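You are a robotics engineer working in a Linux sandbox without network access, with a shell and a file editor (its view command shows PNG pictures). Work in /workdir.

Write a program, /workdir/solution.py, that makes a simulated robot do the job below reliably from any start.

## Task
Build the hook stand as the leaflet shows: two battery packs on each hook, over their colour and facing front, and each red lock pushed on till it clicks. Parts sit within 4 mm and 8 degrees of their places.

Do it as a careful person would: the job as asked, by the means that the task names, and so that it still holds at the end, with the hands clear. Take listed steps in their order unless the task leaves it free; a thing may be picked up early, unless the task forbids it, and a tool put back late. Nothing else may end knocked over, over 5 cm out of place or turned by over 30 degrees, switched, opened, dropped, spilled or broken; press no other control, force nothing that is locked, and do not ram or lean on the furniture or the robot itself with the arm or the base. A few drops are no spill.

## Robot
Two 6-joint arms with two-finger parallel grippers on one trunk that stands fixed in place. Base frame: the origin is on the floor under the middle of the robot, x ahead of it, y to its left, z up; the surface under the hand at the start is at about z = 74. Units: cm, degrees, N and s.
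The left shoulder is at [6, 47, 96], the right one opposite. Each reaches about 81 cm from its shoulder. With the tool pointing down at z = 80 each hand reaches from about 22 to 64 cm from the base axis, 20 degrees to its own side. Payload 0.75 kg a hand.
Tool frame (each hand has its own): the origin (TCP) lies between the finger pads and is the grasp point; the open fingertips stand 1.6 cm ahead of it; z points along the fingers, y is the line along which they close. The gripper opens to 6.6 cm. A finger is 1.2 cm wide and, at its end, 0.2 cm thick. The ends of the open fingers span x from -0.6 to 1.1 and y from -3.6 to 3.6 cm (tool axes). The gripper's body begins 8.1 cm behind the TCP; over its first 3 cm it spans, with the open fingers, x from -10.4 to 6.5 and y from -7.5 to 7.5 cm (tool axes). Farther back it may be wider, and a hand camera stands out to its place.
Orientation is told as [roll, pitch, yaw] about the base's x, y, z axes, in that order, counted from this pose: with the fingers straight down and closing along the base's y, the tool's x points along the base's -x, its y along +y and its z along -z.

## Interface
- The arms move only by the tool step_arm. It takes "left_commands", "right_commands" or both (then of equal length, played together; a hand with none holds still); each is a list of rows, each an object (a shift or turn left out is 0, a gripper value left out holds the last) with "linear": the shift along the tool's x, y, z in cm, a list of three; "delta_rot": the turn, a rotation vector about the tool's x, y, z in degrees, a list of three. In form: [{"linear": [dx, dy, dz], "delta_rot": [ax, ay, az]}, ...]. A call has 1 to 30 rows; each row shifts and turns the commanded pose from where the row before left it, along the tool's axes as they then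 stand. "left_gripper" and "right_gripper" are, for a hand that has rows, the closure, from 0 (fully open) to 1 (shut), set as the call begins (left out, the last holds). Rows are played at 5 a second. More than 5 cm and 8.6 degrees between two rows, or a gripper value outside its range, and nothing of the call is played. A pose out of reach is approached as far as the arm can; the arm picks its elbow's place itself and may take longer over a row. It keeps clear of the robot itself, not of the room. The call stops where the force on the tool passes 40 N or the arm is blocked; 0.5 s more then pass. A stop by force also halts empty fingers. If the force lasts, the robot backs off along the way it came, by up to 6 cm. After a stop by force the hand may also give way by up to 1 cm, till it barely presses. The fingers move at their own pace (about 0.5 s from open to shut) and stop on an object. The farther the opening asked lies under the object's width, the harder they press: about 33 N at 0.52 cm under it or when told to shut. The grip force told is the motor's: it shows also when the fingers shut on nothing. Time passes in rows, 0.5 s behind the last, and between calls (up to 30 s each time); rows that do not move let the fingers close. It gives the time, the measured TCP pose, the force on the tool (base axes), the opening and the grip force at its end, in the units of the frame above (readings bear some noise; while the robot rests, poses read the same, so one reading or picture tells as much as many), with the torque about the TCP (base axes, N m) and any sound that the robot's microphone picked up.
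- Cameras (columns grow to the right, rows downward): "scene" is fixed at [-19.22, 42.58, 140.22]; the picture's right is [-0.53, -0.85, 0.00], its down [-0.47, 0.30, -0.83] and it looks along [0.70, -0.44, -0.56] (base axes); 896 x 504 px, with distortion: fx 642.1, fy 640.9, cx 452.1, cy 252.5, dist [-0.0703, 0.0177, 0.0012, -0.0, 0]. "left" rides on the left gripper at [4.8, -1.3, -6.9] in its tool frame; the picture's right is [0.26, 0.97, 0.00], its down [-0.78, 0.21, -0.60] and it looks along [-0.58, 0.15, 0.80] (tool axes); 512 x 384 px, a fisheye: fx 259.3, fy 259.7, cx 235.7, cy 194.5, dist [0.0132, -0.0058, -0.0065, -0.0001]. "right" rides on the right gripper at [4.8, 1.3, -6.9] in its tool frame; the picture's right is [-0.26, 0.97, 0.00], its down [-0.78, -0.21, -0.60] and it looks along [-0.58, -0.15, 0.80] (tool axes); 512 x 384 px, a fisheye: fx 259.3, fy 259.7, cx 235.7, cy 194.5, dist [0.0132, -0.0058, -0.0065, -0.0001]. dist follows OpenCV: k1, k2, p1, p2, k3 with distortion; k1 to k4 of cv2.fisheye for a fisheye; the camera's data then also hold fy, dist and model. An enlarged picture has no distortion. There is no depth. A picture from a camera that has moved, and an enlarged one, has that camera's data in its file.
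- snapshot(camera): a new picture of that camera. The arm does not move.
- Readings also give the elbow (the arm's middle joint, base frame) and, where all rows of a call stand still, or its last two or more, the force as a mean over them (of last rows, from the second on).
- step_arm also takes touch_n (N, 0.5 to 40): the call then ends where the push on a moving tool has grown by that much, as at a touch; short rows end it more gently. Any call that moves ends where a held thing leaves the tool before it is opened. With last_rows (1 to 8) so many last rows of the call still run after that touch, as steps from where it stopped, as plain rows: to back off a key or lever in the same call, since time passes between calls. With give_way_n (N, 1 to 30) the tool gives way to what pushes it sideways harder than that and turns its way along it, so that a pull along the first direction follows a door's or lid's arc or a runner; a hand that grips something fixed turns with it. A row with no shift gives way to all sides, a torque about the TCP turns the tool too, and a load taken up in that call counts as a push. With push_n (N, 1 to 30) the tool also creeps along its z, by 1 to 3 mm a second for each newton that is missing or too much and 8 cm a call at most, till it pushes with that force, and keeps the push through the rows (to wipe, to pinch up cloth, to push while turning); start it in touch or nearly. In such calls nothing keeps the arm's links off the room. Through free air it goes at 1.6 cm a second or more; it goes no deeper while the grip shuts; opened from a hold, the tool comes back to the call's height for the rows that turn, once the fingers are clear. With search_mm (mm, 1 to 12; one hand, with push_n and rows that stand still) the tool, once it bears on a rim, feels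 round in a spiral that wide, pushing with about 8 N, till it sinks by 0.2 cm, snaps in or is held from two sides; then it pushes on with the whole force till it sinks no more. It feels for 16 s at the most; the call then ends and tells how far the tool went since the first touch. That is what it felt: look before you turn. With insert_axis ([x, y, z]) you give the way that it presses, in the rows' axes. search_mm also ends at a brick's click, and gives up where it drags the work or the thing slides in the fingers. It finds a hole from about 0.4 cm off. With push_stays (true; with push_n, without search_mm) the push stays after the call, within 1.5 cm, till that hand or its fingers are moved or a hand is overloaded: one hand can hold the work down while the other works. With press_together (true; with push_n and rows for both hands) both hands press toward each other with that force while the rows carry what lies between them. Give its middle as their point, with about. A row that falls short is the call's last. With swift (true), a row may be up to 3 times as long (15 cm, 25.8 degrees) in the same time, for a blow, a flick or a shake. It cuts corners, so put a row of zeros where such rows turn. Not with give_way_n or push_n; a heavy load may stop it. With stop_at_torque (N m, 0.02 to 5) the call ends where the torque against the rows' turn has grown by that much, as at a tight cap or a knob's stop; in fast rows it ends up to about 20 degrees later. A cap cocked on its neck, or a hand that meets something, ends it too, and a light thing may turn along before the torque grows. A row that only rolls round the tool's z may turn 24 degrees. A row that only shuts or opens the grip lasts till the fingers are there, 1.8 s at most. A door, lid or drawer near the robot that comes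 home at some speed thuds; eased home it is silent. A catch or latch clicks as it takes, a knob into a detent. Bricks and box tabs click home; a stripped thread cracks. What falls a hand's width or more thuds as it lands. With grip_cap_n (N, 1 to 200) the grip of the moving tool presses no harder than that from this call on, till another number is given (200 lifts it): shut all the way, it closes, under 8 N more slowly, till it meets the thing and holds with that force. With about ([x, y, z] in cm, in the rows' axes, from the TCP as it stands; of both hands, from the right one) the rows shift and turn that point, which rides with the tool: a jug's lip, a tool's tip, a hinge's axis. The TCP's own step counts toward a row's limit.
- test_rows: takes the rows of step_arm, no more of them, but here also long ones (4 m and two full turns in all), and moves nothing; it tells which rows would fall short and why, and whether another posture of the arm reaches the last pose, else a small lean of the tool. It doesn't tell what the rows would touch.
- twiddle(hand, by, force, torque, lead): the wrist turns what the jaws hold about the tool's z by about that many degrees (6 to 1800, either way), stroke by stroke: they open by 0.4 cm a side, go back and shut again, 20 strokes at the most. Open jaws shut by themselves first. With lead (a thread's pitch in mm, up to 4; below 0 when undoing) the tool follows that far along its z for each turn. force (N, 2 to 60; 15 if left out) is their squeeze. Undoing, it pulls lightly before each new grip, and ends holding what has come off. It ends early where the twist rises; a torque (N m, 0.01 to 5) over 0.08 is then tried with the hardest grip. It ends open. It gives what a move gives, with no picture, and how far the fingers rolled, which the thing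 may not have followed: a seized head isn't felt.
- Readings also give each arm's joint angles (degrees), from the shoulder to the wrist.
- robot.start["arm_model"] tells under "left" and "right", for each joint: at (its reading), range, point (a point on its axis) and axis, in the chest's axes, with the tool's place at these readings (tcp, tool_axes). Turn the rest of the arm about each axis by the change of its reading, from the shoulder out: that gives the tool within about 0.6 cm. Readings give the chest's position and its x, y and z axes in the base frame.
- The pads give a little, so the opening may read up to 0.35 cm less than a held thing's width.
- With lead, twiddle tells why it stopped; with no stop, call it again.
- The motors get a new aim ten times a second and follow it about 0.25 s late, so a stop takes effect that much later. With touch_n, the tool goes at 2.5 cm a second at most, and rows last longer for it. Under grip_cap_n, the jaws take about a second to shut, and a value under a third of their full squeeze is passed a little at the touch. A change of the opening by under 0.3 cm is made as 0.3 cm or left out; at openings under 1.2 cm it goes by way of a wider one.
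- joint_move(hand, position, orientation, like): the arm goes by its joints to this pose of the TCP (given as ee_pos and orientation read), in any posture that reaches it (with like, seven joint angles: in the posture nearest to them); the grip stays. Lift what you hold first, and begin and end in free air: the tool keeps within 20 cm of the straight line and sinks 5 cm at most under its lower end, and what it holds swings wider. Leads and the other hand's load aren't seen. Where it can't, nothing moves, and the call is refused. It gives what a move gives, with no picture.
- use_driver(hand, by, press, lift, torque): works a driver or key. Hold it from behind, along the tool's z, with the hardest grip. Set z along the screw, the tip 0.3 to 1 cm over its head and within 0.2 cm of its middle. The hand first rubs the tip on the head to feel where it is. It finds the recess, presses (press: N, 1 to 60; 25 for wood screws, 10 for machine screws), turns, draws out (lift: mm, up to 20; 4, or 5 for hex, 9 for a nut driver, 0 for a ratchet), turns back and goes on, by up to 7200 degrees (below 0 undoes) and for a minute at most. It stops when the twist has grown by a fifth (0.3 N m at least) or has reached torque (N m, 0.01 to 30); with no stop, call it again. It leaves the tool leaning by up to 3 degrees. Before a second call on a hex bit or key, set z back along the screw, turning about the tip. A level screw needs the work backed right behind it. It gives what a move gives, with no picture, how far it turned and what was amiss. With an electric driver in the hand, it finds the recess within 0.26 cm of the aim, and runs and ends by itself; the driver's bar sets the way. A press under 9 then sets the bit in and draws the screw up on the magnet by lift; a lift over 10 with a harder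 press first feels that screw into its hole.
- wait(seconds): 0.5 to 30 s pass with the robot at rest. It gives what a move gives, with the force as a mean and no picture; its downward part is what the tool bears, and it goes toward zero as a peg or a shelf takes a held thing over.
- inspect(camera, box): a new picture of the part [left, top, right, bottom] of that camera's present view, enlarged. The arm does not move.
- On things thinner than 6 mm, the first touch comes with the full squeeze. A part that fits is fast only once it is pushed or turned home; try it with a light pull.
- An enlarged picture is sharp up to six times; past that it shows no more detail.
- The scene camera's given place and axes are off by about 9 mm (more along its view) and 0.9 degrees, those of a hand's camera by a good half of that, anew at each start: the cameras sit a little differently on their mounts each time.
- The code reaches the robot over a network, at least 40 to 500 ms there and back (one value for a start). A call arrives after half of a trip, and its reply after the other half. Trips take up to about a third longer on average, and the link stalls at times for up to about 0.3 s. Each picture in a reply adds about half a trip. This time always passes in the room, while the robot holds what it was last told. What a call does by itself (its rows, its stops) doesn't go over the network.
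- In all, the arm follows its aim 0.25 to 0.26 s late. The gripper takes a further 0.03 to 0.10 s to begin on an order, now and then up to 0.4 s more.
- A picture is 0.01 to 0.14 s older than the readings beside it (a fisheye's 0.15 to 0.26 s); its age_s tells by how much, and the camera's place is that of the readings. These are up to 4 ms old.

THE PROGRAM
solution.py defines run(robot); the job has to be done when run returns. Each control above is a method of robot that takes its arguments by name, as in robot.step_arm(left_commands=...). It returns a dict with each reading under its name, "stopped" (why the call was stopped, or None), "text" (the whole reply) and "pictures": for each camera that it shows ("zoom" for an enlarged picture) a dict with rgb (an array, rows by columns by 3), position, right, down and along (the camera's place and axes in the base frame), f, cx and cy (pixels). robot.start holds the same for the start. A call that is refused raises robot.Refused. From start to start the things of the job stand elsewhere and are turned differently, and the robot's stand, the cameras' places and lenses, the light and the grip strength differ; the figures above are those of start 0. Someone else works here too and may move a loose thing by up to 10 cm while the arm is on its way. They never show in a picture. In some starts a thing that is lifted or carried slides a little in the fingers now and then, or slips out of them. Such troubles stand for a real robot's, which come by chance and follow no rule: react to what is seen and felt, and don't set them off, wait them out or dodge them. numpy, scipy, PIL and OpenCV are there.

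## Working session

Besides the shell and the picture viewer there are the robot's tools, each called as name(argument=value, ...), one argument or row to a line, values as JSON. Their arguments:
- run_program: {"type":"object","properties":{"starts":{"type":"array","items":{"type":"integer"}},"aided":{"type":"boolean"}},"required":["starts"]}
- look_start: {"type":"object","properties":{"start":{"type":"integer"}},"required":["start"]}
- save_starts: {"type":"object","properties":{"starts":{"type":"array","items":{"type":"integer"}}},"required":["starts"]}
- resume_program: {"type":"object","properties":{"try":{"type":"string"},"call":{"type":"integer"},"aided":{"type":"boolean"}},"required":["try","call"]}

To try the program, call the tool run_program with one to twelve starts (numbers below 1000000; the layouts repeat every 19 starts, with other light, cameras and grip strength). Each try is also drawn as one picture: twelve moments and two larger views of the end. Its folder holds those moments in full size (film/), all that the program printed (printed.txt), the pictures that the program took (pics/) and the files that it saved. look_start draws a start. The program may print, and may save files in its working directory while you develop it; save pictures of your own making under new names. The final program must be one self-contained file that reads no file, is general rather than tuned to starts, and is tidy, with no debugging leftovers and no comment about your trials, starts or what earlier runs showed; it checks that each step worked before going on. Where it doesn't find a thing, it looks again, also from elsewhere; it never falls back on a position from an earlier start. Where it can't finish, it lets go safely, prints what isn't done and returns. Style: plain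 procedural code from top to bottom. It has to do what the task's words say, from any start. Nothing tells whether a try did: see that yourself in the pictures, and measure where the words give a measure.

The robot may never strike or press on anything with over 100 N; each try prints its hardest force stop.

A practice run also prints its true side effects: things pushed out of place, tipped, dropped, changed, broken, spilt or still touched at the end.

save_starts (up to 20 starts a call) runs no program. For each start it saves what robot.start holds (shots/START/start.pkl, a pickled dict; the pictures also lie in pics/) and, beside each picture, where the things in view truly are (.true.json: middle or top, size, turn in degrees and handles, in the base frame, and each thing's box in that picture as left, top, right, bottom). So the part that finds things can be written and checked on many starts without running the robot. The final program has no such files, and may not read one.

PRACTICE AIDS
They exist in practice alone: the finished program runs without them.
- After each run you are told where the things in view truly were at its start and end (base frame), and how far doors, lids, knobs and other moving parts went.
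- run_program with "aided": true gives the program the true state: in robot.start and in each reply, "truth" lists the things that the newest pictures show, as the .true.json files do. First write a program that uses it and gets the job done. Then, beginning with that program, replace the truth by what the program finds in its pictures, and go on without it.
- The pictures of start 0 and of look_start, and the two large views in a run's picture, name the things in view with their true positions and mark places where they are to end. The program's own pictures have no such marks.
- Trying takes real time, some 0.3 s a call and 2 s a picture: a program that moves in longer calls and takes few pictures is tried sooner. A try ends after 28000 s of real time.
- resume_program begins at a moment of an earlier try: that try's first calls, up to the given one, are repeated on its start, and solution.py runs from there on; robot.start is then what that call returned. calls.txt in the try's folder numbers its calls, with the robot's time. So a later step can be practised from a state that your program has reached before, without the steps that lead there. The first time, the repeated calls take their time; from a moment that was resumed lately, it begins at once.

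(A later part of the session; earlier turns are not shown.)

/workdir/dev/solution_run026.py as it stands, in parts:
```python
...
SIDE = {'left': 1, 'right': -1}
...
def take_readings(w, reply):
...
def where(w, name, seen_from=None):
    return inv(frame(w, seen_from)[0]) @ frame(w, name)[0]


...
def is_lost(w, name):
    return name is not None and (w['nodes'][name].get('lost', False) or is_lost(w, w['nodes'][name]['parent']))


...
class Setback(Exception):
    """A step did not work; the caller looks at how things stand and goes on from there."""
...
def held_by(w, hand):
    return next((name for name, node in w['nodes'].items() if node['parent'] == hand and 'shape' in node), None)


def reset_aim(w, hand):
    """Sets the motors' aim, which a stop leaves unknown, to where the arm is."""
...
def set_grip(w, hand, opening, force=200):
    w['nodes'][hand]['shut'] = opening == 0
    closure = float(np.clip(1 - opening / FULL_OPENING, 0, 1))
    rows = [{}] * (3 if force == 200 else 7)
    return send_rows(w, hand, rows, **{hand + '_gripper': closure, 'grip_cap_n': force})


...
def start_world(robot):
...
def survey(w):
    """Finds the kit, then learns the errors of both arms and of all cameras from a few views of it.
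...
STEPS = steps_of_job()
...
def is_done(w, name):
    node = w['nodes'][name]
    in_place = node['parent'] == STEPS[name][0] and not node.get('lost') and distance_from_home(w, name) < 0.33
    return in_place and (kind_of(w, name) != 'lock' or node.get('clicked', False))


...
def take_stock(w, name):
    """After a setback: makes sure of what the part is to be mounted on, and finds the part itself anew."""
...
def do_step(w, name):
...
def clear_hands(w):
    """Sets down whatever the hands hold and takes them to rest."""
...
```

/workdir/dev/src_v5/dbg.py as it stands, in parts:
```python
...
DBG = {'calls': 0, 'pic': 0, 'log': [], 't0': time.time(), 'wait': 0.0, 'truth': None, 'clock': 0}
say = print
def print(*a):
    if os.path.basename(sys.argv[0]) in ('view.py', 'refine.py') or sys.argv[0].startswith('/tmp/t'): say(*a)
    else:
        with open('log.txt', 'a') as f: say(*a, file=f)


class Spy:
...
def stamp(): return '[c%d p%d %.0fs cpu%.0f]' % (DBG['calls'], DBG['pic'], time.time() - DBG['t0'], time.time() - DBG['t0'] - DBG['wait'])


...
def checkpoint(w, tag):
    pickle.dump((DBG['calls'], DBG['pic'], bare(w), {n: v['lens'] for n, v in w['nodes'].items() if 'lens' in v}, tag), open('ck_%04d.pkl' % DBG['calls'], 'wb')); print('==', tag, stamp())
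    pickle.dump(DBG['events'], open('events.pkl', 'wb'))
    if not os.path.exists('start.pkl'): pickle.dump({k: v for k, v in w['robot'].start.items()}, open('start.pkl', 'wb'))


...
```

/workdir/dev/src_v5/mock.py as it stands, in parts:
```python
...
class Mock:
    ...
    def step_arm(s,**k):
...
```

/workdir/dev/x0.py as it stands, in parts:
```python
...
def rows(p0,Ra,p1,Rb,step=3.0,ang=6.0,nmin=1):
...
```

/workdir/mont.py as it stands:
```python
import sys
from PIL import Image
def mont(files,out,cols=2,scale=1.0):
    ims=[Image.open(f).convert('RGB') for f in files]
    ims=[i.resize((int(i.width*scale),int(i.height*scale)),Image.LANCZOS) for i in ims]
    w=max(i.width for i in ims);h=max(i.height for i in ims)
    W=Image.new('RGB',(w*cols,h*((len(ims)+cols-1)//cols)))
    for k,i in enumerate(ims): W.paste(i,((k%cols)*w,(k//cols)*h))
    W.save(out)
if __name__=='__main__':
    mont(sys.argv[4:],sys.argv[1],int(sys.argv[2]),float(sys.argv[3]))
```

View /tmp/ends.png

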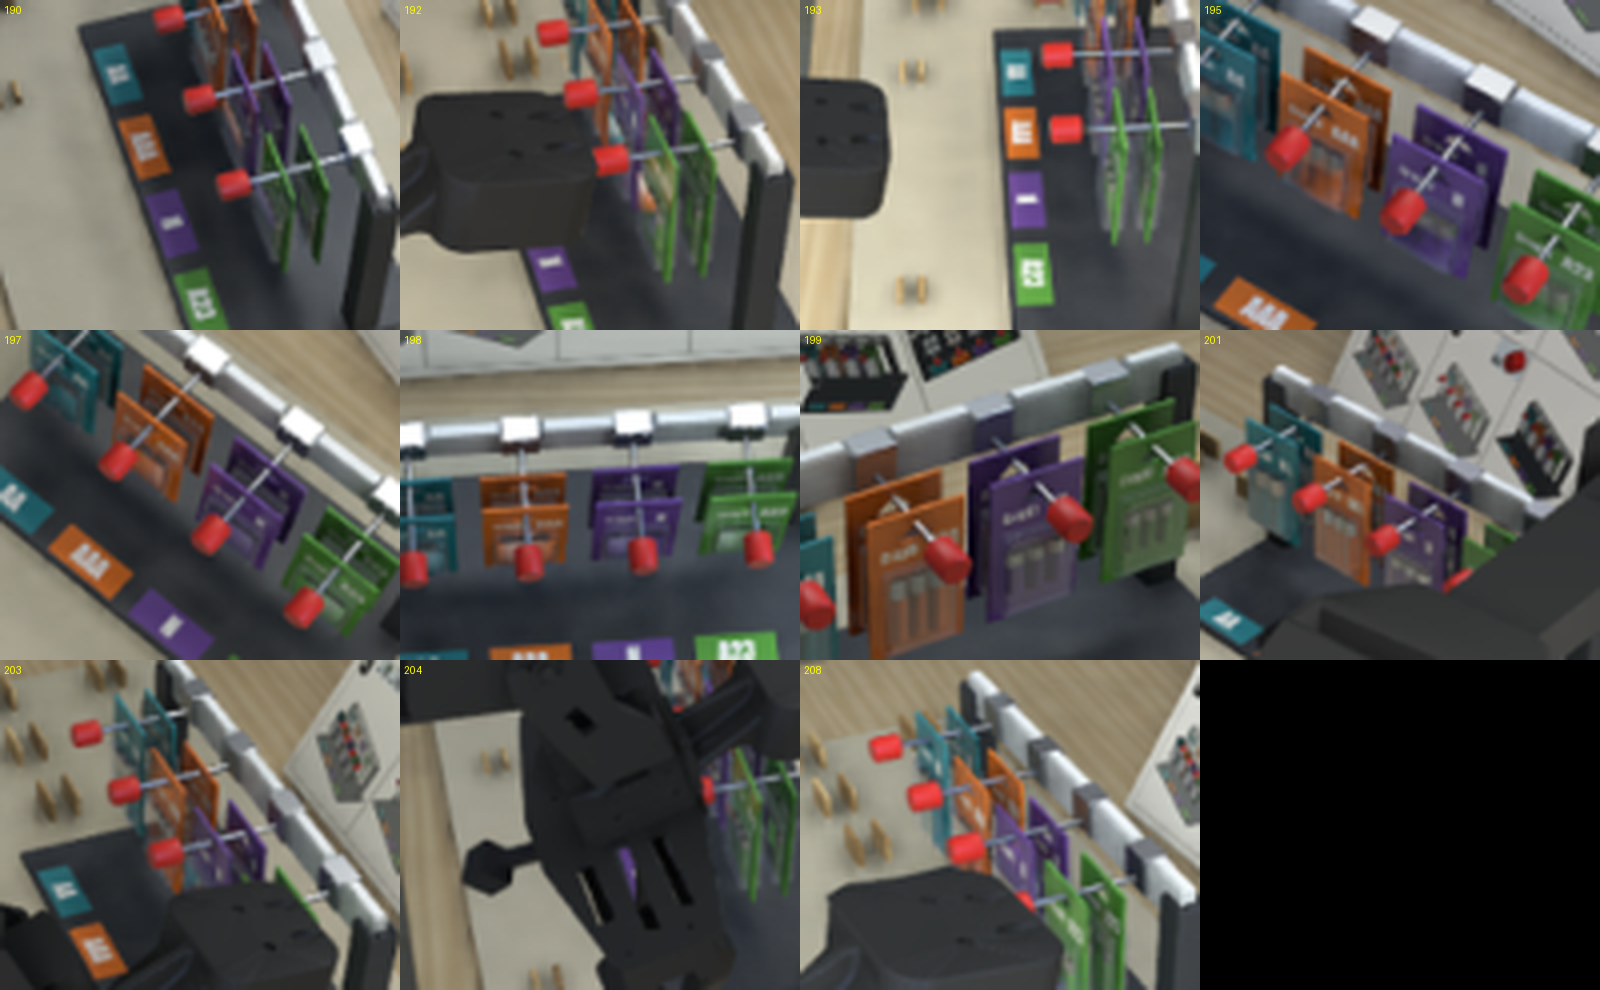

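```bash
cd /workdir/runs; F=""; for s in 190 192 193 195 197 198 199 201 203 204 208; do F="$F 026_start$s/pics/$(ls 026_start$s/pics | grep png | sort -n | tail -1)"; done; python /workdir/mont.py /tmp/m2.png 4 0.7 $F; for s in 190 191 192 193 195 197 198 199 201 203 204 208; do echo -n "$s: joint_moves at calls "; grep joint_move 026_start$s/calls.txt | awk '{printf "%s ", $1}'; echo; done
```

```text
190: joint_moves at calls 1 2 
191: joint_moves at calls 1 2 593 594 787 788 1000 1001 
192: joint_moves at calls 1 2 
193: joint_moves at calls 1 2 484 485 581 582 
195: joint_moves at calls 1 2 
197: joint_moves at calls 1 2 
198: joint_moves at calls 1 2 358 359 
199: joint_moves at calls 1 2 
201: joint_moves at calls 1 2 
203: joint_moves at calls 1 2 
204: joint_moves at calls 1 2 
208: joint_moves at calls 1 2 
```

View /tmp/m2.png

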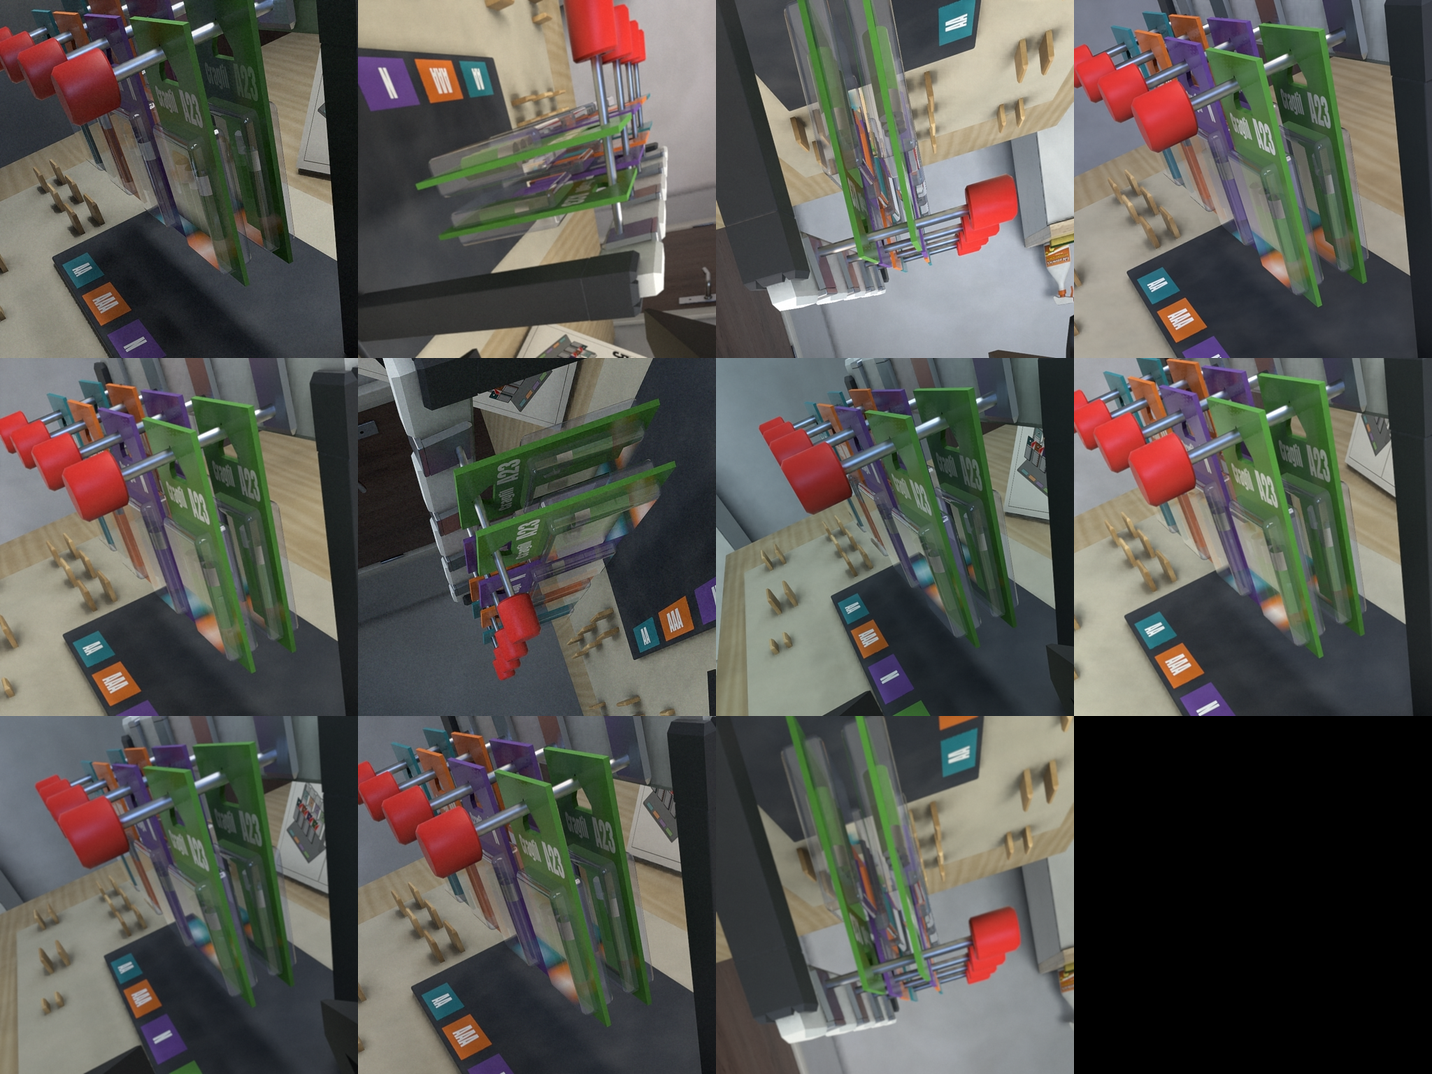

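```bash
cd /workdir/src; cat x_f.py mk.sh; cat dbg.py | cut -c1-170
```

```text
_send_rows = send_rows
DROP = set()


def send_rows(w, hand, rows, **options):
    load = held_by(w, hand)
    if load in DROP and sum(norm(r.get('linear', 0)) for r in rows) > 18:
        DROP.remove(load); k = max(int(len(rows) * DBG['rng'].uniform(0.15, 0.7)), 1)
        _send_rows(w, hand, rows[:k], **options)
        print('DROP', load, where(w, load, 'kit')[:3, 3], stamp())
        w['robot'].step_arm(**{hand + '_commands': [{}] * 3, hand + '_gripper': 0.0})
        set_grip(w, hand, 0); reset_aim(w, hand)
        raise Setback('dropped')
    return _send_rows(w, hand, rows, **options)


def run(robot):
    w = start_world(Spy(robot)); survey(w); checkpoint(w, 'survey')
    DBG['rng'] = np.random.default_rng(int(abs(robot.start['left_ee_pos'][0]) * 100))
    names = ['crossbar', 'hook 1', 'hook 2', 'hook 3', 'teal pack 1', 'orange pack 1', 'purple pack 1', 'lock 1', 'lock 2', 'lock 3']
    DROP.update(['hook 2', 'hook 3', 'teal pack 1', 'purple pack 1', 'lock 2', 'lock 3'])
    failed = []
    for name in names:
        if STEPS[name][0] in failed: failed.append(name); continue
        doubt = False
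        for attempt in range(5):
            try:
                if doubt: take_stock(w, name)
                doubt = False
                do_step(w, name)
                checkpoint(w, name); break
            except Setback as e:
                print('SETBACK', e, stamp(), [w['nodes'][h]['width'] for h in SIDE]); checkpoint(w, 'setback ' + name); doubt = True
                if 'nowhere' in str(e): break
        if not is_done(w, name): failed.append(name); clear_hands(w)
    clear_hands(w); say('failed', failed, stamp())
#!/bin/bash
# mk.sh [extra files]: practice build
cd /workdir/src; cat a_base.py b_vision.py c_motion.py d_job.py e_steps.py f_fit.py g_search.py h_run.py "$@" > ../solution.py; python -m py_compile ../solution.py


# ================================================================ practice harness
import pickle, time, os, sys
np.set_printoptions(precision=2, suppress=True, linewidth=200)
DBG = {'calls': 0, 'pic': 0, 'log': [], 't0': time.time(), 'wait': 0.0, 'truth': None, 'clock': 0}


say = print


def print(*a):
    if os.path.basename(sys.argv[0]) in ('view.py', 'refine.py') or sys.argv[0].startswith('/tmp/t'): say(*a)
    else:
        with open('log.txt', 'a') as f: say(*a, file=f)


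class Spy:
    def __init__(s, robot):
        s.robot = robot; s.start = robot.start; s.Refused = robot.Refused

    def __getattr__(s, name):
        def call(**kw):
            t = time.time()
            try:
                r = getattr(s.robot, name)(**kw)
            finally:
                DBG['calls'] += 1; DBG['wait'] += time.time() - t
            if r.get('truth'): DBG['truth'] = r['truth']
            DBG['clock'] = r.get('clock', DBG['clock']); DBG['last'] = r
            odd = [l for l in r.get('text', '').split('\n') if l.strip() and not l.startswith(('clock', 'left_', 'right_', 'chest', 'right joints', 'left joints', 'stops 
            if odd and name != 'inspect' or r.get('stopped'): print('   [call %d %s]' % (DBG['calls'], name), odd)
            return r
        return call


def stamp(): return '[c%d p%d %.0fs cpu%.0f]' % (DBG['calls'], DBG['pic'], time.time() - DBG['t0'], time.time() - DBG['t0'] - DBG['wait'])


def bare(w):
    nodes = {n: {k: (v['name'] if k == 'kind' else v) for k, v in node.items() if k not in ('shape', 'lens')} for n, node in w['nodes'].items()}
    return pickle.loads(pickle.dumps(dict({k: v for k, v in w.items() if k != 'robot'}, nodes=nodes)))


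def restore(w, saved):
    for k, v in saved.items():
        if k not in ('nodes', 'heard'): w[k] = v
    for n, node in saved['nodes'].items():
        w['nodes'][n].pop('lost', None); w['nodes'][n].update({k: v for k, v in node.items() if k != 'kind'})


def checkpoint(w, tag):
    pickle.dump((DBG['calls'], DBG['pic'], bare(w), {n: v['lens'] for n, v in w['nodes'].items() if 'lens' in v}, tag), open('ck_%04d.pkl' % DBG['calls'], 'wb')); print('
    pickle.dump(DBG['events'], open('events.pkl', 'wb'))
    if not os.path.exists('start.pkl'): pickle.dump({k: v for k, v in w['robot'].start.items()}, open('start.pkl', 'wb'))


_take_picture, _measure = take_picture, measure


def take_picture(w, eye, points=None):
    picture = _take_picture(w, eye, points); DBG['pic'] += 1; picture['n'] = DBG['pic']
    zoom = DBG['last']['pictures']['zoom']
    small = {k: v for k, v in picture.items() if k != 'image'}; small['jpg'] = cv2.imencode('.jpg', zoom['rgb'], [1, 95, cv2.IMWRITE_JPEG_SAMPLING_FACTOR, cv2.IMWRITE_JPE
    state = bare(w); state['P'] = state['P'].astype(np.float64)
    os.makedirs('st', exist_ok=True); pickle.dump((small, state, DBG['calls'], DBG['truth']), open('st/%03d.pkl' % DBG['pic'], 'wb'))
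    return picture


def measure(w, pictures, names, *a, **k):
    r = _measure(w, pictures, names, *a, **k)
    if r and 'jumped' in r: print('   jump', names[0], 'p%s' % pictures[0].get('n'), r['twist'][0], '%.2f' % r['support'])
    if r: DBG['log'].append('%s%s %d %.2f (%.1f,%.2f,s%.0f)' % (names[0].replace(' pack ', '').replace(' ', ''), '+' * (len(names) > 1) + '!JUMP' * ('jumped' in r), r['po
    return r


_observe = observe


def observe(w, pictures, *a, **k):
    s = _observe(w, pictures, *a, **k)
    if 'robot' in w and isinstance(w['robot'], Spy):
        open('fits.txt', 'a').write('p%s %s: %s\n' % (pictures[0].get('n'), ''.join(p['camera'][0] for p in pictures), '; '.join(DBG['log']))); DBG['log'].clear()
    return s


DBG['events'], DBG['depth'] = [], 0


def recorded(name):
    inner = globals()[name]

    def slim(v):
        if isinstance(v, list) and v and isinstance(v[0], dict) and 'image' in v[0]: return ('pictures', [p['n'] for p in v])
        if isinstance(v, dict) and 'left_ee_pos' in v: return {k: x for k, x in v.items() if k not in ('pictures', 'truth', 'text')}
        return v

    def outer(w, *a, **k):
        if not DBG['depth'] and isinstance(w.get('robot'), Spy): DBG['events'].append((name, pickle.loads(pickle.dumps([slim(v) for v in a])), k))
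        DBG['depth'] += 1
        try:
            return inner(w, *a, **k)
        finally:
            DBG['depth'] -= 1
    globals()[name] = outer


for _name in ('take_readings', 'loosen', 'put', 'attach', 'rename_frame', 'observe', 'measure', 'clamp', 'seat', 'may_have_slid'): recorded(_name)


_play = play
DBG['plays'] = []


def play(w, hand, path, *a, **k):
    arm = w['nodes'][hand]; before = arm['q'].copy(); aim0 = inverse(hand, arm['aim']); zero = arm['zero'].copy()
    r = _play(w, hand, path, *a, **k)
    DBG['plays'].append(dict(hand=hand, call=DBG['calls'], before=before, aim0=aim0, aim=inverse(hand, arm['aim']), path=np.array(path) - zero, after=arm['q'].copy(), fre
    if len(DBG['plays']) % 5 == 0: pickle.dump(DBG['plays'], open('plays.pkl', 'wb'))
    return r


def resumed(robot, path):
    class Fake: start = pickle.load(open('/workdir/shots/0/start.pkl', 'rb'))
    w = start_world(Fake); DBG['calls'], DBG['pic'], state, lenses, tag = pickle.load(open(path, 'rb')); restore(w, state)
    for n, lens in lenses.items(): w['nodes'][n]['lens'] = lens
    w['robot'] = Spy(robot); take_readings(w, robot.start)
    return w, tag


_plan = plan


def desc(chain):
    if chain is None: return 'NONE'
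    o = []
    for h, g, m in chain:
        o.append('%s pt%s z%s y%s' % (h[0], g['point'].round(1).tolist(), g['tool'][:3, 2].round(1).tolist(), np.abs(g['tool'][:3, 1]).round(1).tolist()) + ('' if m is No
    return ' > '.join(o).replace('.0', '').replace(', ', ',').replace('-0,', '0,').replace('-0]', '0]')


def plan(w, name, *a, **k):
    r = _plan(w, name, *a, **k); print('plan', name, '%.1f' % r[0], desc(r[1]), 'width %.2f%s' % (w['nodes'][r[1][0][0]]['width'], ' DARING %.1f' % r[1][0][1]['risk'] if 


KN = {'bar': 'notched crossbar', 'hook': 'display hook', 'pack': 'battery pack', 'lock': 'stop lock'}
_search = search


def search(w, name):
    print('search', name, stamp()); _search(w, name)
    node = w['nodes'][name]; P = node['shape']['points']; T = where(w, name); est = carry(T, ((P.min(0) + P.max(0)) / 2)[None])[0]
    c = [t for t in DBG['truth'] or [] if 'kind' in node and t['name'] == KN[node['kind']['name']]]
    t = min(c, key=lambda t: norm(est - t['centre'])) if c else None
    print('found', name, 'on', node['parent'], 'at', est, 'x', T[:3, 0].round(1), 'z', T[:3, 2].round(1), t and ('err', est - t['centre'], t.get('yaw'), t.get('tilt')), s
```

```bash
cd /workdir/src; cat > x_f.py <<'E'


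_send_rows = send_rows
DROP = set()


def send_rows(w, hand, rows, **options):
    load = held_by(w, hand)
    if load in DROP and sum(norm(r.get('linear', 0)) for r in rows) > 18:
        DROP.remove(load); k = max(int(len(rows) * DBG['rng'].uniform(0.15, 0.7)), 1)
        _send_rows(w, hand, rows[:k], **options)
        print('DROP', load, where(w, load, 'kit')[:3, 3], 'axis', where(w, load, 'kit')[:3, 0], stamp())
        take_readings(w, w['robot'].step_arm(**{hand + '_commands': rows[k:k + 1] + [{}] * 2, hand + '_gripper': 1 - min(w['nodes'][hand]['width'] + 1, 6.6) / 6.6}))
        set_grip(w, hand, 0); reset_aim(w, hand)
        raise Setback('dropped')
    return _send_rows(w, hand, rows, **options)


def run(robot):
    w = start_world(Spy(robot)); survey(w); checkpoint(w, 'survey')
    DBG['rng'] = np.random.default_rng(int(abs(robot.start['left_ee_pos'][0]) * 100))
    names = ['crossbar', 'hook 1', 'hook 2', 'hook 3', 'lock 1', 'lock 2', 'lock 3']
    DROP.update(['hook 2', 'hook 3', 'lock 1', 'lock 2', 'lock 3'])
    failed = []
    for name in names:
        if STEPS[name][0] in failed: failed.append(name); continue
        doubt = False
        for attempt in range(8):
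            try:
                if doubt: take_stock(w, name)
                doubt = False
                do_step(w, name)
                checkpoint(w, name); break
            except Setback as e:
                print('SETBACK', e, stamp(), [w['nodes'][h]['width'] for h in SIDE]); checkpoint(w, 'setback ' + name); doubt = True
                if 'nowhere' in str(e): break
        if not is_done(w, name):
            failed.append(name); clear_hands(w)
            if is_lost(w, name): del STEPS[name]
    clear_hands(w); say('failed', failed, stamp())
E
./mk.sh dbg.py x_f.py
```

```text
(no output)
```

run_program(
  starts=[1,2,14,16,18,6,15,8],
  aided=true,
)

```text
start 1: the program ran to its end; ended at 1278 s after 712 calls; force stops 0; side effects: none; picture: runs/027_start1/film.png
truly, at the start (base frame, cm): notched crossbar middle [35.8, 4.4, 76.3], turned -90.0 degrees; display hook middle [55.2, -12.2, 79.4], turned -90.0 degrees; battery pack middle [59.3, 49.5, 79.5], turned -90.0 degrees; battery pack middle [48.3, 32.3, 79.5], turned -90.0 degrees; display hook middle [55.3, -18.0, 79.5], turned -90.0 degrees; battery pack middle [59.3, 40.9, 79.5], turned -90.0 degrees; battery pack middle [37.3, 49.5, 79.5], turned -90.0 degrees; display hook middle [55.2, -23.8, 79.4], turned -90.0 degrees; battery pack middle [48.3, 40.9, 79.5], turned -90.0 degrees; battery pack middle [37.3, 32.3, 79.5], turned -90.0 degrees; display hook middle [55.3, -29.6, 79.5], turned -90.0 degrees; battery pack middle [59.3, 32.3, 79.5], turned -90.0 degrees; battery pack middle [48.3, 49.5, 79.5], turned -90.0 degrees; stop lock middle [42.3, -12.2, 75.7], turned -90.0 degrees; stop lock middle [42.3, -18.0, 75.7], turned -90.0 degrees; stop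 lock middle [42.3, -23.8, 75.7], turned -90.0 degrees
truly, at the end (base frame, cm): notched crossbar middle [55.6, 9.9, 90.9], turned -90.0 degrees; display hook middle [51.5, 21.0, 90.9], turned -90.0 degrees; battery pack middle [59.4, 49.5, 79.5], turned -90.0 degrees; battery pack middle [48.4, 32.3, 79.5], turned -90.0 degrees; display hook middle [51.5, 13.6, 90.9], turned -90.0 degrees; battery pack middle [59.4, 40.9, 79.5], turned -90.0 degrees; battery pack middle [37.4, 49.5, 79.5], turned -90.0 degrees; display hook middle [51.5, 6.1, 90.9], turned -90.0 degrees; battery pack middle [48.4, 40.9, 79.5], turned -90.0 degrees; battery pack middle [37.4, 32.3, 79.5], turned -90.0 degrees; display hook middle [55.3, -29.6, 79.4], turned -90.0 degrees; battery pack middle [59.4, 32.3, 79.5], turned -90.0 degrees; battery pack middle [48.4, 49.5, 79.5], turned -90.0 degrees; stop lock middle [46.8, 21.0, 90.3], turned -91.0 degrees; stop lock middle [46.8, 13.6, 90.3], turned -90.0 degrees; stop lock middle [46.8, 6.1, 90.3], turned 90.0 degrees
failed [] [c712 p319 1134s cpu267]

start 2: the program ran to its end; ended at 1240 s after 725 calls; force stops 0; side effects: none; picture: runs/027_start2/film.png
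truly, at the start (base frame, cm): notched crossbar middle [40.8, 0.0, 76.3], turned -90.0 degrees; display hook middle [60.3, -22.2, 79.5], turned -90.0 degrees; battery pack middle [64.3, 39.5, 79.5], turned -90.0 degrees; battery pack middle [53.3, 22.3, 79.5], turned -90.0 degrees; display hook middle [60.3, -28.0, 79.5], turned -90.0 degrees; battery pack middle [64.3, 30.9, 79.5], turned -90.0 degrees; battery pack middle [42.3, 39.5, 79.5], turned -90.0 degrees; display hook middle [60.3, -33.8, 79.5], turned -90.0 degrees; battery pack middle [53.3, 30.9, 79.5], turned -90.0 degrees; battery pack middle [42.3, 22.3, 79.5], turned -90.0 degrees; display hook middle [60.3, -39.6, 79.5], turned -90.0 degrees; battery pack middle [64.3, 22.3, 79.5], turned -90.0 degrees; battery pack middle [53.3, 39.5, 79.5], turned -90.0 degrees; stop lock middle [47.3, -22.2, 75.7], turned -90.0 degrees; stop lock middle [47.3, -28.0, 75.7], turned -90.0 degrees; stop lock middle [47.3, -33.8, 75.7], turned -90.0 degrees
truly, at the end (base frame, cm): notched crossbar middle [60.5, 0.0, 90.9], turned -90.0 degrees; display hook middle [56.5, 11.0, 90.9], turned -90.0 degrees; battery pack middle [64.4, 39.5, 79.5], turned -90.0 degrees; battery pack middle [53.4, 22.3, 79.5], turned -90.0 degrees; display hook middle [56.4, 3.6, 90.9], turned -90.0 degrees; battery pack middle [64.4, 30.9, 79.5], turned -90.0 degrees; battery pack middle [42.4, 39.5, 79.5], turned -90.0 degrees; display hook middle [71.5, -19.5, 75.1], turned -57.0 degrees; battery pack middle [53.4, 30.9, 79.5], turned -90.0 degrees; battery pack middle [42.4, 22.3, 79.5], turned -90.0 degrees; display hook middle [60.3, -39.6, 79.4], turned -90.0 degrees; battery pack middle [64.4, 22.3, 79.5], turned -90.0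 degrees; battery pack middle [53.4, 39.5, 79.5], turned -90.0 degrees; stop lock middle [51.7, 11.0, 90.3], turned 90.0 degrees; stop lock middle [51.7, 3.6, 90.3], turned 90.0 degrees; stop lock middle [47.4, -33.8, 75.7], turned -90.0 degrees
failed ['hook 3', 'lock 3'] [c725 p358 1158s cpu313]

start 14: the program ran to its end; ended at 1133 s after 598 calls; force stops 0; side effects: none; picture: runs/027_start14/film.png
truly, at the start (base frame, cm): notched crossbar middle [30.8, -10.0, 76.3], turned -90.0 degrees; display hook middle [50.3, -32.2, 79.5], turned -90.0 degrees; battery pack middle [54.3, 29.5, 79.5], turned -90.0 degrees; battery pack middle [43.3, 12.3, 79.5], turned -90.0 degrees; display hook middle [50.3, -38.0, 79.5], turned -90.0 degrees; battery pack middle [54.3, 20.9, 79.5], turned -90.0 degrees; battery pack middle [32.3, 29.5, 79.5], turned -90.0 degrees; display hook middle [50.3, -43.8, 79.5], turned -90.0 degrees; battery pack middle [43.3, 20.9, 79.5], turned -90.0 degrees; battery pack middle [32.3, 12.3, 79.5], turned -90.0 degrees; display hook middle [50.3, -49.6, 79.5], turned -90.0 degrees; battery pack middle [54.3, 12.3, 79.5], turned -90.0 degrees; battery pack middle [43.3, 29.5, 79.5], turned -90.0 degrees; stop lock middle [37.3, -32.2, 75.7], turned -90.0 degrees; stop lock middle [37.3, -38.0, 75.7], turned -90.0 degrees; stop lock middle [37.3, -43.8, 75.7], turned -90.0 degrees
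truly, at the end (base frame, cm): notched crossbar middle [50.3, -9.9, 90.8], turned 90.0 degrees; display hook middle [46.3, 1.2, 91.0], turned -90.0 degrees; battery pack middle [54.3, 29.5, 79.5], turned -90.0 degrees; battery pack middle [43.3, 12.3, 79.5], turned -90.0 degrees; display hook middle [47.9, -28.0, 75.9], turned 140.0 degrees; battery pack middle [54.3, 20.9, 79.5], turned -90.0 degrees; battery pack middle [32.3, 29.5, 79.5], turned -90.0 degrees; display hook middle [55.2, -25.6, 75.8], turned -153.0 degrees; battery pack middle [43.3, 20.9, 79.5], turned -90.0 degrees; battery pack middle [32.3, 12.3, 79.5], turned -90.0 degrees; display hook middle [50.3, -49.6, 79.4], turned -90.0 degrees; battery pack middle [54.3, 12.3, 79.5], turned -90.0 degrees; battery pack middle [43.3, 29.5, 79.5], turned -90.0 degrees; stop lock middle [53.0, -17.9, 76.4], turned -99.0 degrees; stop lock middle [37.3, -38.0, 75.7], turned -90.0 degrees; stop lock middle [37.3, -43.8, 75.7], turned -90.0 degrees
failed ['hook 2', 'hook 3', 'lock 1', 'lock 2', 'lock 3'] [c598 p336 1035s cpu422]

start 16: the program ran to its end; ended at 1279 s after 681 calls; force stops 0; side effects: none; picture: runs/027_start16/film.png
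truly, at the start (base frame, cm): notched crossbar middle [40.8, 0.0, 76.3], turned -90.0 degrees; display hook middle [60.3, -22.2, 79.5], turned -90.0 degrees; battery pack middle [64.3, 39.5, 79.5], turned -90.0 degrees; battery pack middle [53.3, 22.3, 79.5], turned -90.0 degrees; display hook middle [60.3, -28.0, 79.5], turned -90.0 degrees; battery pack middle [64.3, 30.9, 79.5], turned -90.0 degrees; battery pack middle [42.3, 39.5, 79.5], turned -90.0 degrees; display hook middle [60.3, -33.8, 79.5], turned -90.0 degrees; battery pack middle [53.3, 30.9, 79.5], turned -90.0 degrees; battery pack middle [42.3, 22.3, 79.5], turned -90.0 degrees; display hook middle [60.3, -39.6, 79.5], turned -90.0 degrees; battery pack middle [64.3, 22.3, 79.5], turned -90.0 degrees; battery pack middle [53.3, 39.5, 79.5], turned -90.0 degrees; stop lock middle [47.3, -22.2, 75.7], turned -90.0 degrees; stop lock middle [47.3, -28.0, 75.7], turned -90.0 degrees; stop lock middle [47.3, -33.8, 75.7], turned -90.0 degrees
truly, at the end (base frame, cm): notched crossbar middle [60.4, 0.1, 90.9], turned -90.0 degrees; display hook middle [56.4, 11.3, 90.9], turned -90.0 degrees; battery pack middle [64.4, 39.5, 79.5], turned -90.0 degrees; battery pack middle [53.4, 22.3, 79.5], turned -90.0 degrees; display hook middle [56.4, 3.6, 90.9], turned -90.0 degrees; battery pack middle [64.4, 30.9, 79.5], turned -90.0 degrees; battery pack middle [42.4, 39.5, 79.5], turned -90.0 degrees; display hook middle [56.3, -3.5, 90.9], turned -90.0 degrees; battery pack middle [53.4, 30.9, 79.5], turned -90.0 degrees; battery pack middle [42.4, 22.3, 79.5], turned -90.0 degrees; display hook middle [60.3, -39.6, 79.4], turned -90.0 degrees; battery pack middle [64.4, 22.3, 79.5], turned -90.0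 degrees; battery pack middle [53.4, 39.5, 79.5], turned -90.0 degrees; stop lock middle [51.6, 11.3, 90.3], turned 90.0 degrees; stop lock middle [51.6, 3.6, 90.3], turned -90.0 degrees; stop lock middle [49.8, -9.5, 76.4], turned -91.0 degrees
failed ['lock 3'] [c681 p326 1105s cpu243]

start 18: the program ran to its end; ended at 1322 s after 791 calls; force stops 0; side effects: none; picture: runs/027_start18/film.png
truly, at the start (base frame, cm): notched crossbar middle [41.6, -3.5, 76.3], turned -97.0 degrees; display hook middle [65.3, -17.2, 79.5], turned -90.0 degrees; battery pack middle [69.3, 44.5, 79.5], turned -90.0 degrees; battery pack middle [58.3, 27.3, 79.5], turned -90.0 degrees; display hook middle [65.3, -23.0, 79.5], turned -90.0 degrees; battery pack middle [69.3, 35.9, 79.5], turned -90.0 degrees; battery pack middle [47.3, 44.5, 79.5], turned -90.0 degrees; display hook middle [65.3, -28.8, 79.5], turned -90.0 degrees; battery pack middle [58.3, 35.9, 79.5], turned -90.0 degrees; battery pack middle [47.3, 27.3, 79.5], turned -90.0 degrees; display hook middle [65.3, -34.6, 79.5], turned -90.0 degrees; battery pack middle [69.3, 27.3, 79.5], turned -90.0 degrees; battery pack middle [58.3, 44.5, 79.5], turned -90.0 degrees; stop lock middle [52.3, -17.2, 75.7], turned -90.0 degrees; stop lock middle [52.3, -23.0, 75.7], turned -90.0 degrees; stop lock middle [52.3, -28.8, 75.7], turned -90.0 degrees
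truly, at the end (base frame, cm): notched crossbar middle [65.5, 4.9, 90.9], turned -90.0 degrees; display hook middle [61.5, 15.9, 90.9], turned -90.0 degrees; battery pack middle [69.4, 44.5, 79.5], turned -90.0 degrees; battery pack middle [58.4, 27.3, 79.5], turned -90.0 degrees; display hook middle [61.5, 8.6, 90.9], turned -90.0 degrees; battery pack middle [69.4, 35.9, 79.5], turned -90.0 degrees; battery pack middle [47.4, 44.5, 79.5], turned -90.0 degrees; display hook middle [61.5, 1.3, 90.9], turned -90.0 degrees; battery pack middle [58.4, 35.9, 79.5], turned -90.0 degrees; battery pack middle [47.4, 27.3, 79.5], turned -90.0 degrees; display hook middle [65.3, -34.6, 79.4], turned -90.0 degrees; battery pack middle [69.4, 27.3, 79.5], turned -90.0 degrees; battery pack middle [58.4, 44.5, 79.5], turned -90.0 degrees; stop lock middle [56.7, 16.0, 90.3], turned 90.0 degrees; stop lock middle [56.7, 8.6, 90.3], turned 90.0 degrees; stop lock middle [56.7, 1.3, 90.3], turned 91.0 degrees
failed [] [c791 p363 1177s cpu292]

start 6: the program ran to its end; ended at 1803 s after 914 calls; force stops 0; side effects: hk lock0 on the floor; picture: runs/027_start6/film.png
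truly, at the start (base frame, cm): notched crossbar middle [31.7, -12.1, 76.3], turned 81.0 degrees; display hook middle [55.3, -22.2, 79.5], turned -90.0 degrees; battery pack middle [59.3, 39.5, 79.5], turned -90.0 degrees; battery pack middle [48.3, 22.3, 79.5], turned -90.0 degrees; display hook middle [55.3, -28.0, 79.5], turned -90.0 degrees; battery pack middle [59.3, 30.9, 79.5], turned -90.0 degrees; battery pack middle [37.3, 39.5, 79.5], turned -90.0 degrees; display hook middle [55.3, -33.8, 79.5], turned -90.0 degrees; battery pack middle [48.3, 30.9, 79.5], turned -90.0 degrees; battery pack middle [37.3, 22.3, 79.5], turned -90.0 degrees; display hook middle [55.3, -39.6, 79.5], turned -90.0 degrees; battery pack middle [59.3, 22.3, 79.5], turned -90.0 degrees; battery pack middle [48.3, 39.5, 79.5], turned -90.0 degrees; stop lock middle [42.3, -22.2, 75.7], turned -90.0 degrees; stop lock middle [42.3, -28.0, 75.7], turned -90.0 degrees; stop lock middle [42.3, -33.8, 75.7], turned -90.0 degrees
truly, at the end (base frame, cm): notched crossbar middle [55.4, -0.1, 90.9], turned 90.0 degrees; display hook middle [51.3, 11.0, 90.9], turned -90.0 degrees; battery pack middle [59.3, 39.5, 79.5], turned -90.0 degrees; battery pack middle [48.3, 22.3, 79.5], turned -90.0 degrees; display hook middle [71.3, -7.4, 78.1], turned -55.0 degrees; battery pack middle [59.3, 30.9, 79.5], turned -90.0 degrees; battery pack middle [37.3, 39.5, 79.5], turned -90.0 degrees; display hook middle [51.3, -3.7, 90.9], turned -90.0 degrees; battery pack middle [48.3, 30.9, 79.5], turned -90.0 degrees; battery pack middle [37.3, 22.3, 79.5], turned -90.0 degrees; display hook middle [55.3, -39.6, 79.4], turned -90.0 degrees; battery pack middle [59.3, 22.3, 79.5], turned -90.0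 degrees; battery pack middle [48.3, 39.5, 79.5], turned -90.0 degrees; stop lock middle [42.3, -28.0, 75.7], turned -90.0 degrees; stop lock middle [46.5, -3.7, 90.3], turned -90.0 degrees; stop lock middle [42.3, -39.6, 75.7], turned -90.0 degrees
failed ['hook 2', 'lock 1', 'lock 2'] [c914 p488 1438s cpu494]

start 15: the program ran to its end; ended at 1291 s after 655 calls; force stops 0; side effects: none; picture: runs/027_start15/film.png
truly, at the start (base frame, cm): notched crossbar middle [30.8, 5.0, 76.3], turned -90.0 degrees; display hook middle [50.3, -17.2, 79.5], turned -90.0 degrees; battery pack middle [54.3, 44.5, 79.5], turned -90.0 degrees; battery pack middle [43.3, 27.3, 79.5], turned -90.0 degrees; display hook middle [50.3, -23.0, 79.5], turned -90.0 degrees; battery pack middle [54.3, 35.9, 79.5], turned -90.0 degrees; battery pack middle [32.3, 44.5, 79.5], turned -90.0 degrees; display hook middle [50.3, -28.8, 79.5], turned -90.0 degrees; battery pack middle [43.3, 35.9, 79.5], turned -90.0 degrees; battery pack middle [32.3, 27.3, 79.5], turned -90.0 degrees; display hook middle [50.3, -34.6, 79.5], turned -90.0 degrees; battery pack middle [54.3, 27.3, 79.5], turned -90.0 degrees; battery pack middle [43.3, 44.5, 79.5], turned -90.0 degrees; stop lock middle [37.3, -17.2, 75.7], turned -90.0 degrees; stop lock middle [37.3, -23.0, 75.7], turned -90.0 degrees; stop lock middle [37.3, -28.8, 75.7], turned -90.0 degrees
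truly, at the end (base frame, cm): notched crossbar middle [50.4, 4.9, 90.9], turned -90.0 degrees; display hook middle [46.4, 15.9, 91.0], turned -90.0 degrees; battery pack middle [54.4, 44.5, 79.5], turned -90.0 degrees; battery pack middle [43.3, 27.3, 79.5], turned -90.0 degrees; display hook middle [61.8, -3.2, 75.1], turned 130.0 degrees; battery pack middle [54.4, 35.9, 79.5], turned -90.0 degrees; battery pack middle [32.4, 44.5, 79.5], turned -90.0 degrees; display hook middle [56.3, -3.4, 76.3], turned -57.0 degrees; battery pack middle [43.4, 35.9, 79.5], turned -90.0 degrees; battery pack middle [32.3, 27.3, 79.5], turned -90.0 degrees; display hook middle [50.3, -34.6, 79.4], turned -90.0 degrees; battery pack middle [54.3, 27.3, 79.5], turned -90.0 degrees; battery pack middle [43.4, 44.5, 79.5], turned -90.0 degrees; stop lock middle [41.6, 15.9, 90.4], turned -90.0 degrees; stop lock middle [37.3, -23.0, 75.7], turned -90.0 degrees; stop lock middle [37.3, -28.8, 75.7], turned -90.0 degrees
failed ['hook 2', 'hook 3', 'lock 2', 'lock 3'] [c655 p339 1155s cpu392]

start 8: the program ran to its end; ended at 1517 s after 878 calls; force stops 0; side effects: none; picture: runs/027_start8/film.png
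truly, at the start (base frame, cm): notched crossbar middle [33.5, -18.5, 74.8], turned -101.0 degrees; display hook middle [60.3, -32.2, 79.5], turned -90.0 degrees; battery pack middle [64.3, 29.5, 79.5], turned -90.0 degrees; battery pack middle [53.3, 12.3, 79.5], turned -90.0 degrees; display hook middle [60.3, -38.0, 79.5], turned -90.0 degrees; battery pack middle [64.3, 20.9, 79.5], turned -90.0 degrees; battery pack middle [42.3, 29.5, 79.5], turned -90.0 degrees; display hook middle [60.3, -43.8, 79.5], turned -90.0 degrees; battery pack middle [53.3, 20.9, 79.5], turned -90.0 degrees; battery pack middle [42.3, 12.3, 79.5], turned -90.0 degrees; display hook middle [60.3, -49.6, 79.5], turned -90.0 degrees; battery pack middle [64.3, 12.3, 79.5], turned -90.0 degrees; battery pack middle [53.3, 29.5, 79.5], turned -90.0 degrees; stop lock middle [47.3, -32.2, 75.7], turned -90.0 degrees; stop lock middle [47.3, -38.0, 75.7], turned -90.0 degrees; stop lock middle [47.3, -43.8, 75.7], turned -90.0 degrees
truly, at the end (base frame, cm): notched crossbar middle [60.5, -9.9, 90.9], turned 90.0 degrees; display hook middle [56.4, 1.1, 90.9], turned -90.0 degrees; battery pack middle [64.4, 29.5, 79.5], turned -90.0 degrees; battery pack middle [53.4, 12.3, 79.5], turned -90.0 degrees; display hook middle [56.4, -6.1, 90.9], turned -90.0 degrees; battery pack middle [64.4, 20.9, 79.5], turned -90.0 degrees; battery pack middle [42.4, 29.5, 79.5], turned -90.0 degrees; display hook middle [56.4, -13.5, 90.9], turned -90.0 degrees; battery pack middle [53.4, 20.9, 79.5], turned -90.0 degrees; battery pack middle [42.4, 12.3, 79.5], turned -90.0 degrees; display hook middle [60.4, -49.6, 79.4], turned -90.0 degrees; battery pack middle [64.4, 12.3, 79.5], turned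 -90.0 degrees; battery pack middle [53.4, 29.5, 79.5], turned -90.0 degrees; stop lock middle [71.7, 11.0, 74.9], turned -119.0 degrees; stop lock middle [51.7, -6.1, 90.3], turned -90.0 degrees; stop lock middle [51.7, -13.5, 90.3], turned -90.0 degrees
failed ['lock 1'] [c878 p429 1367s cpu425]
```

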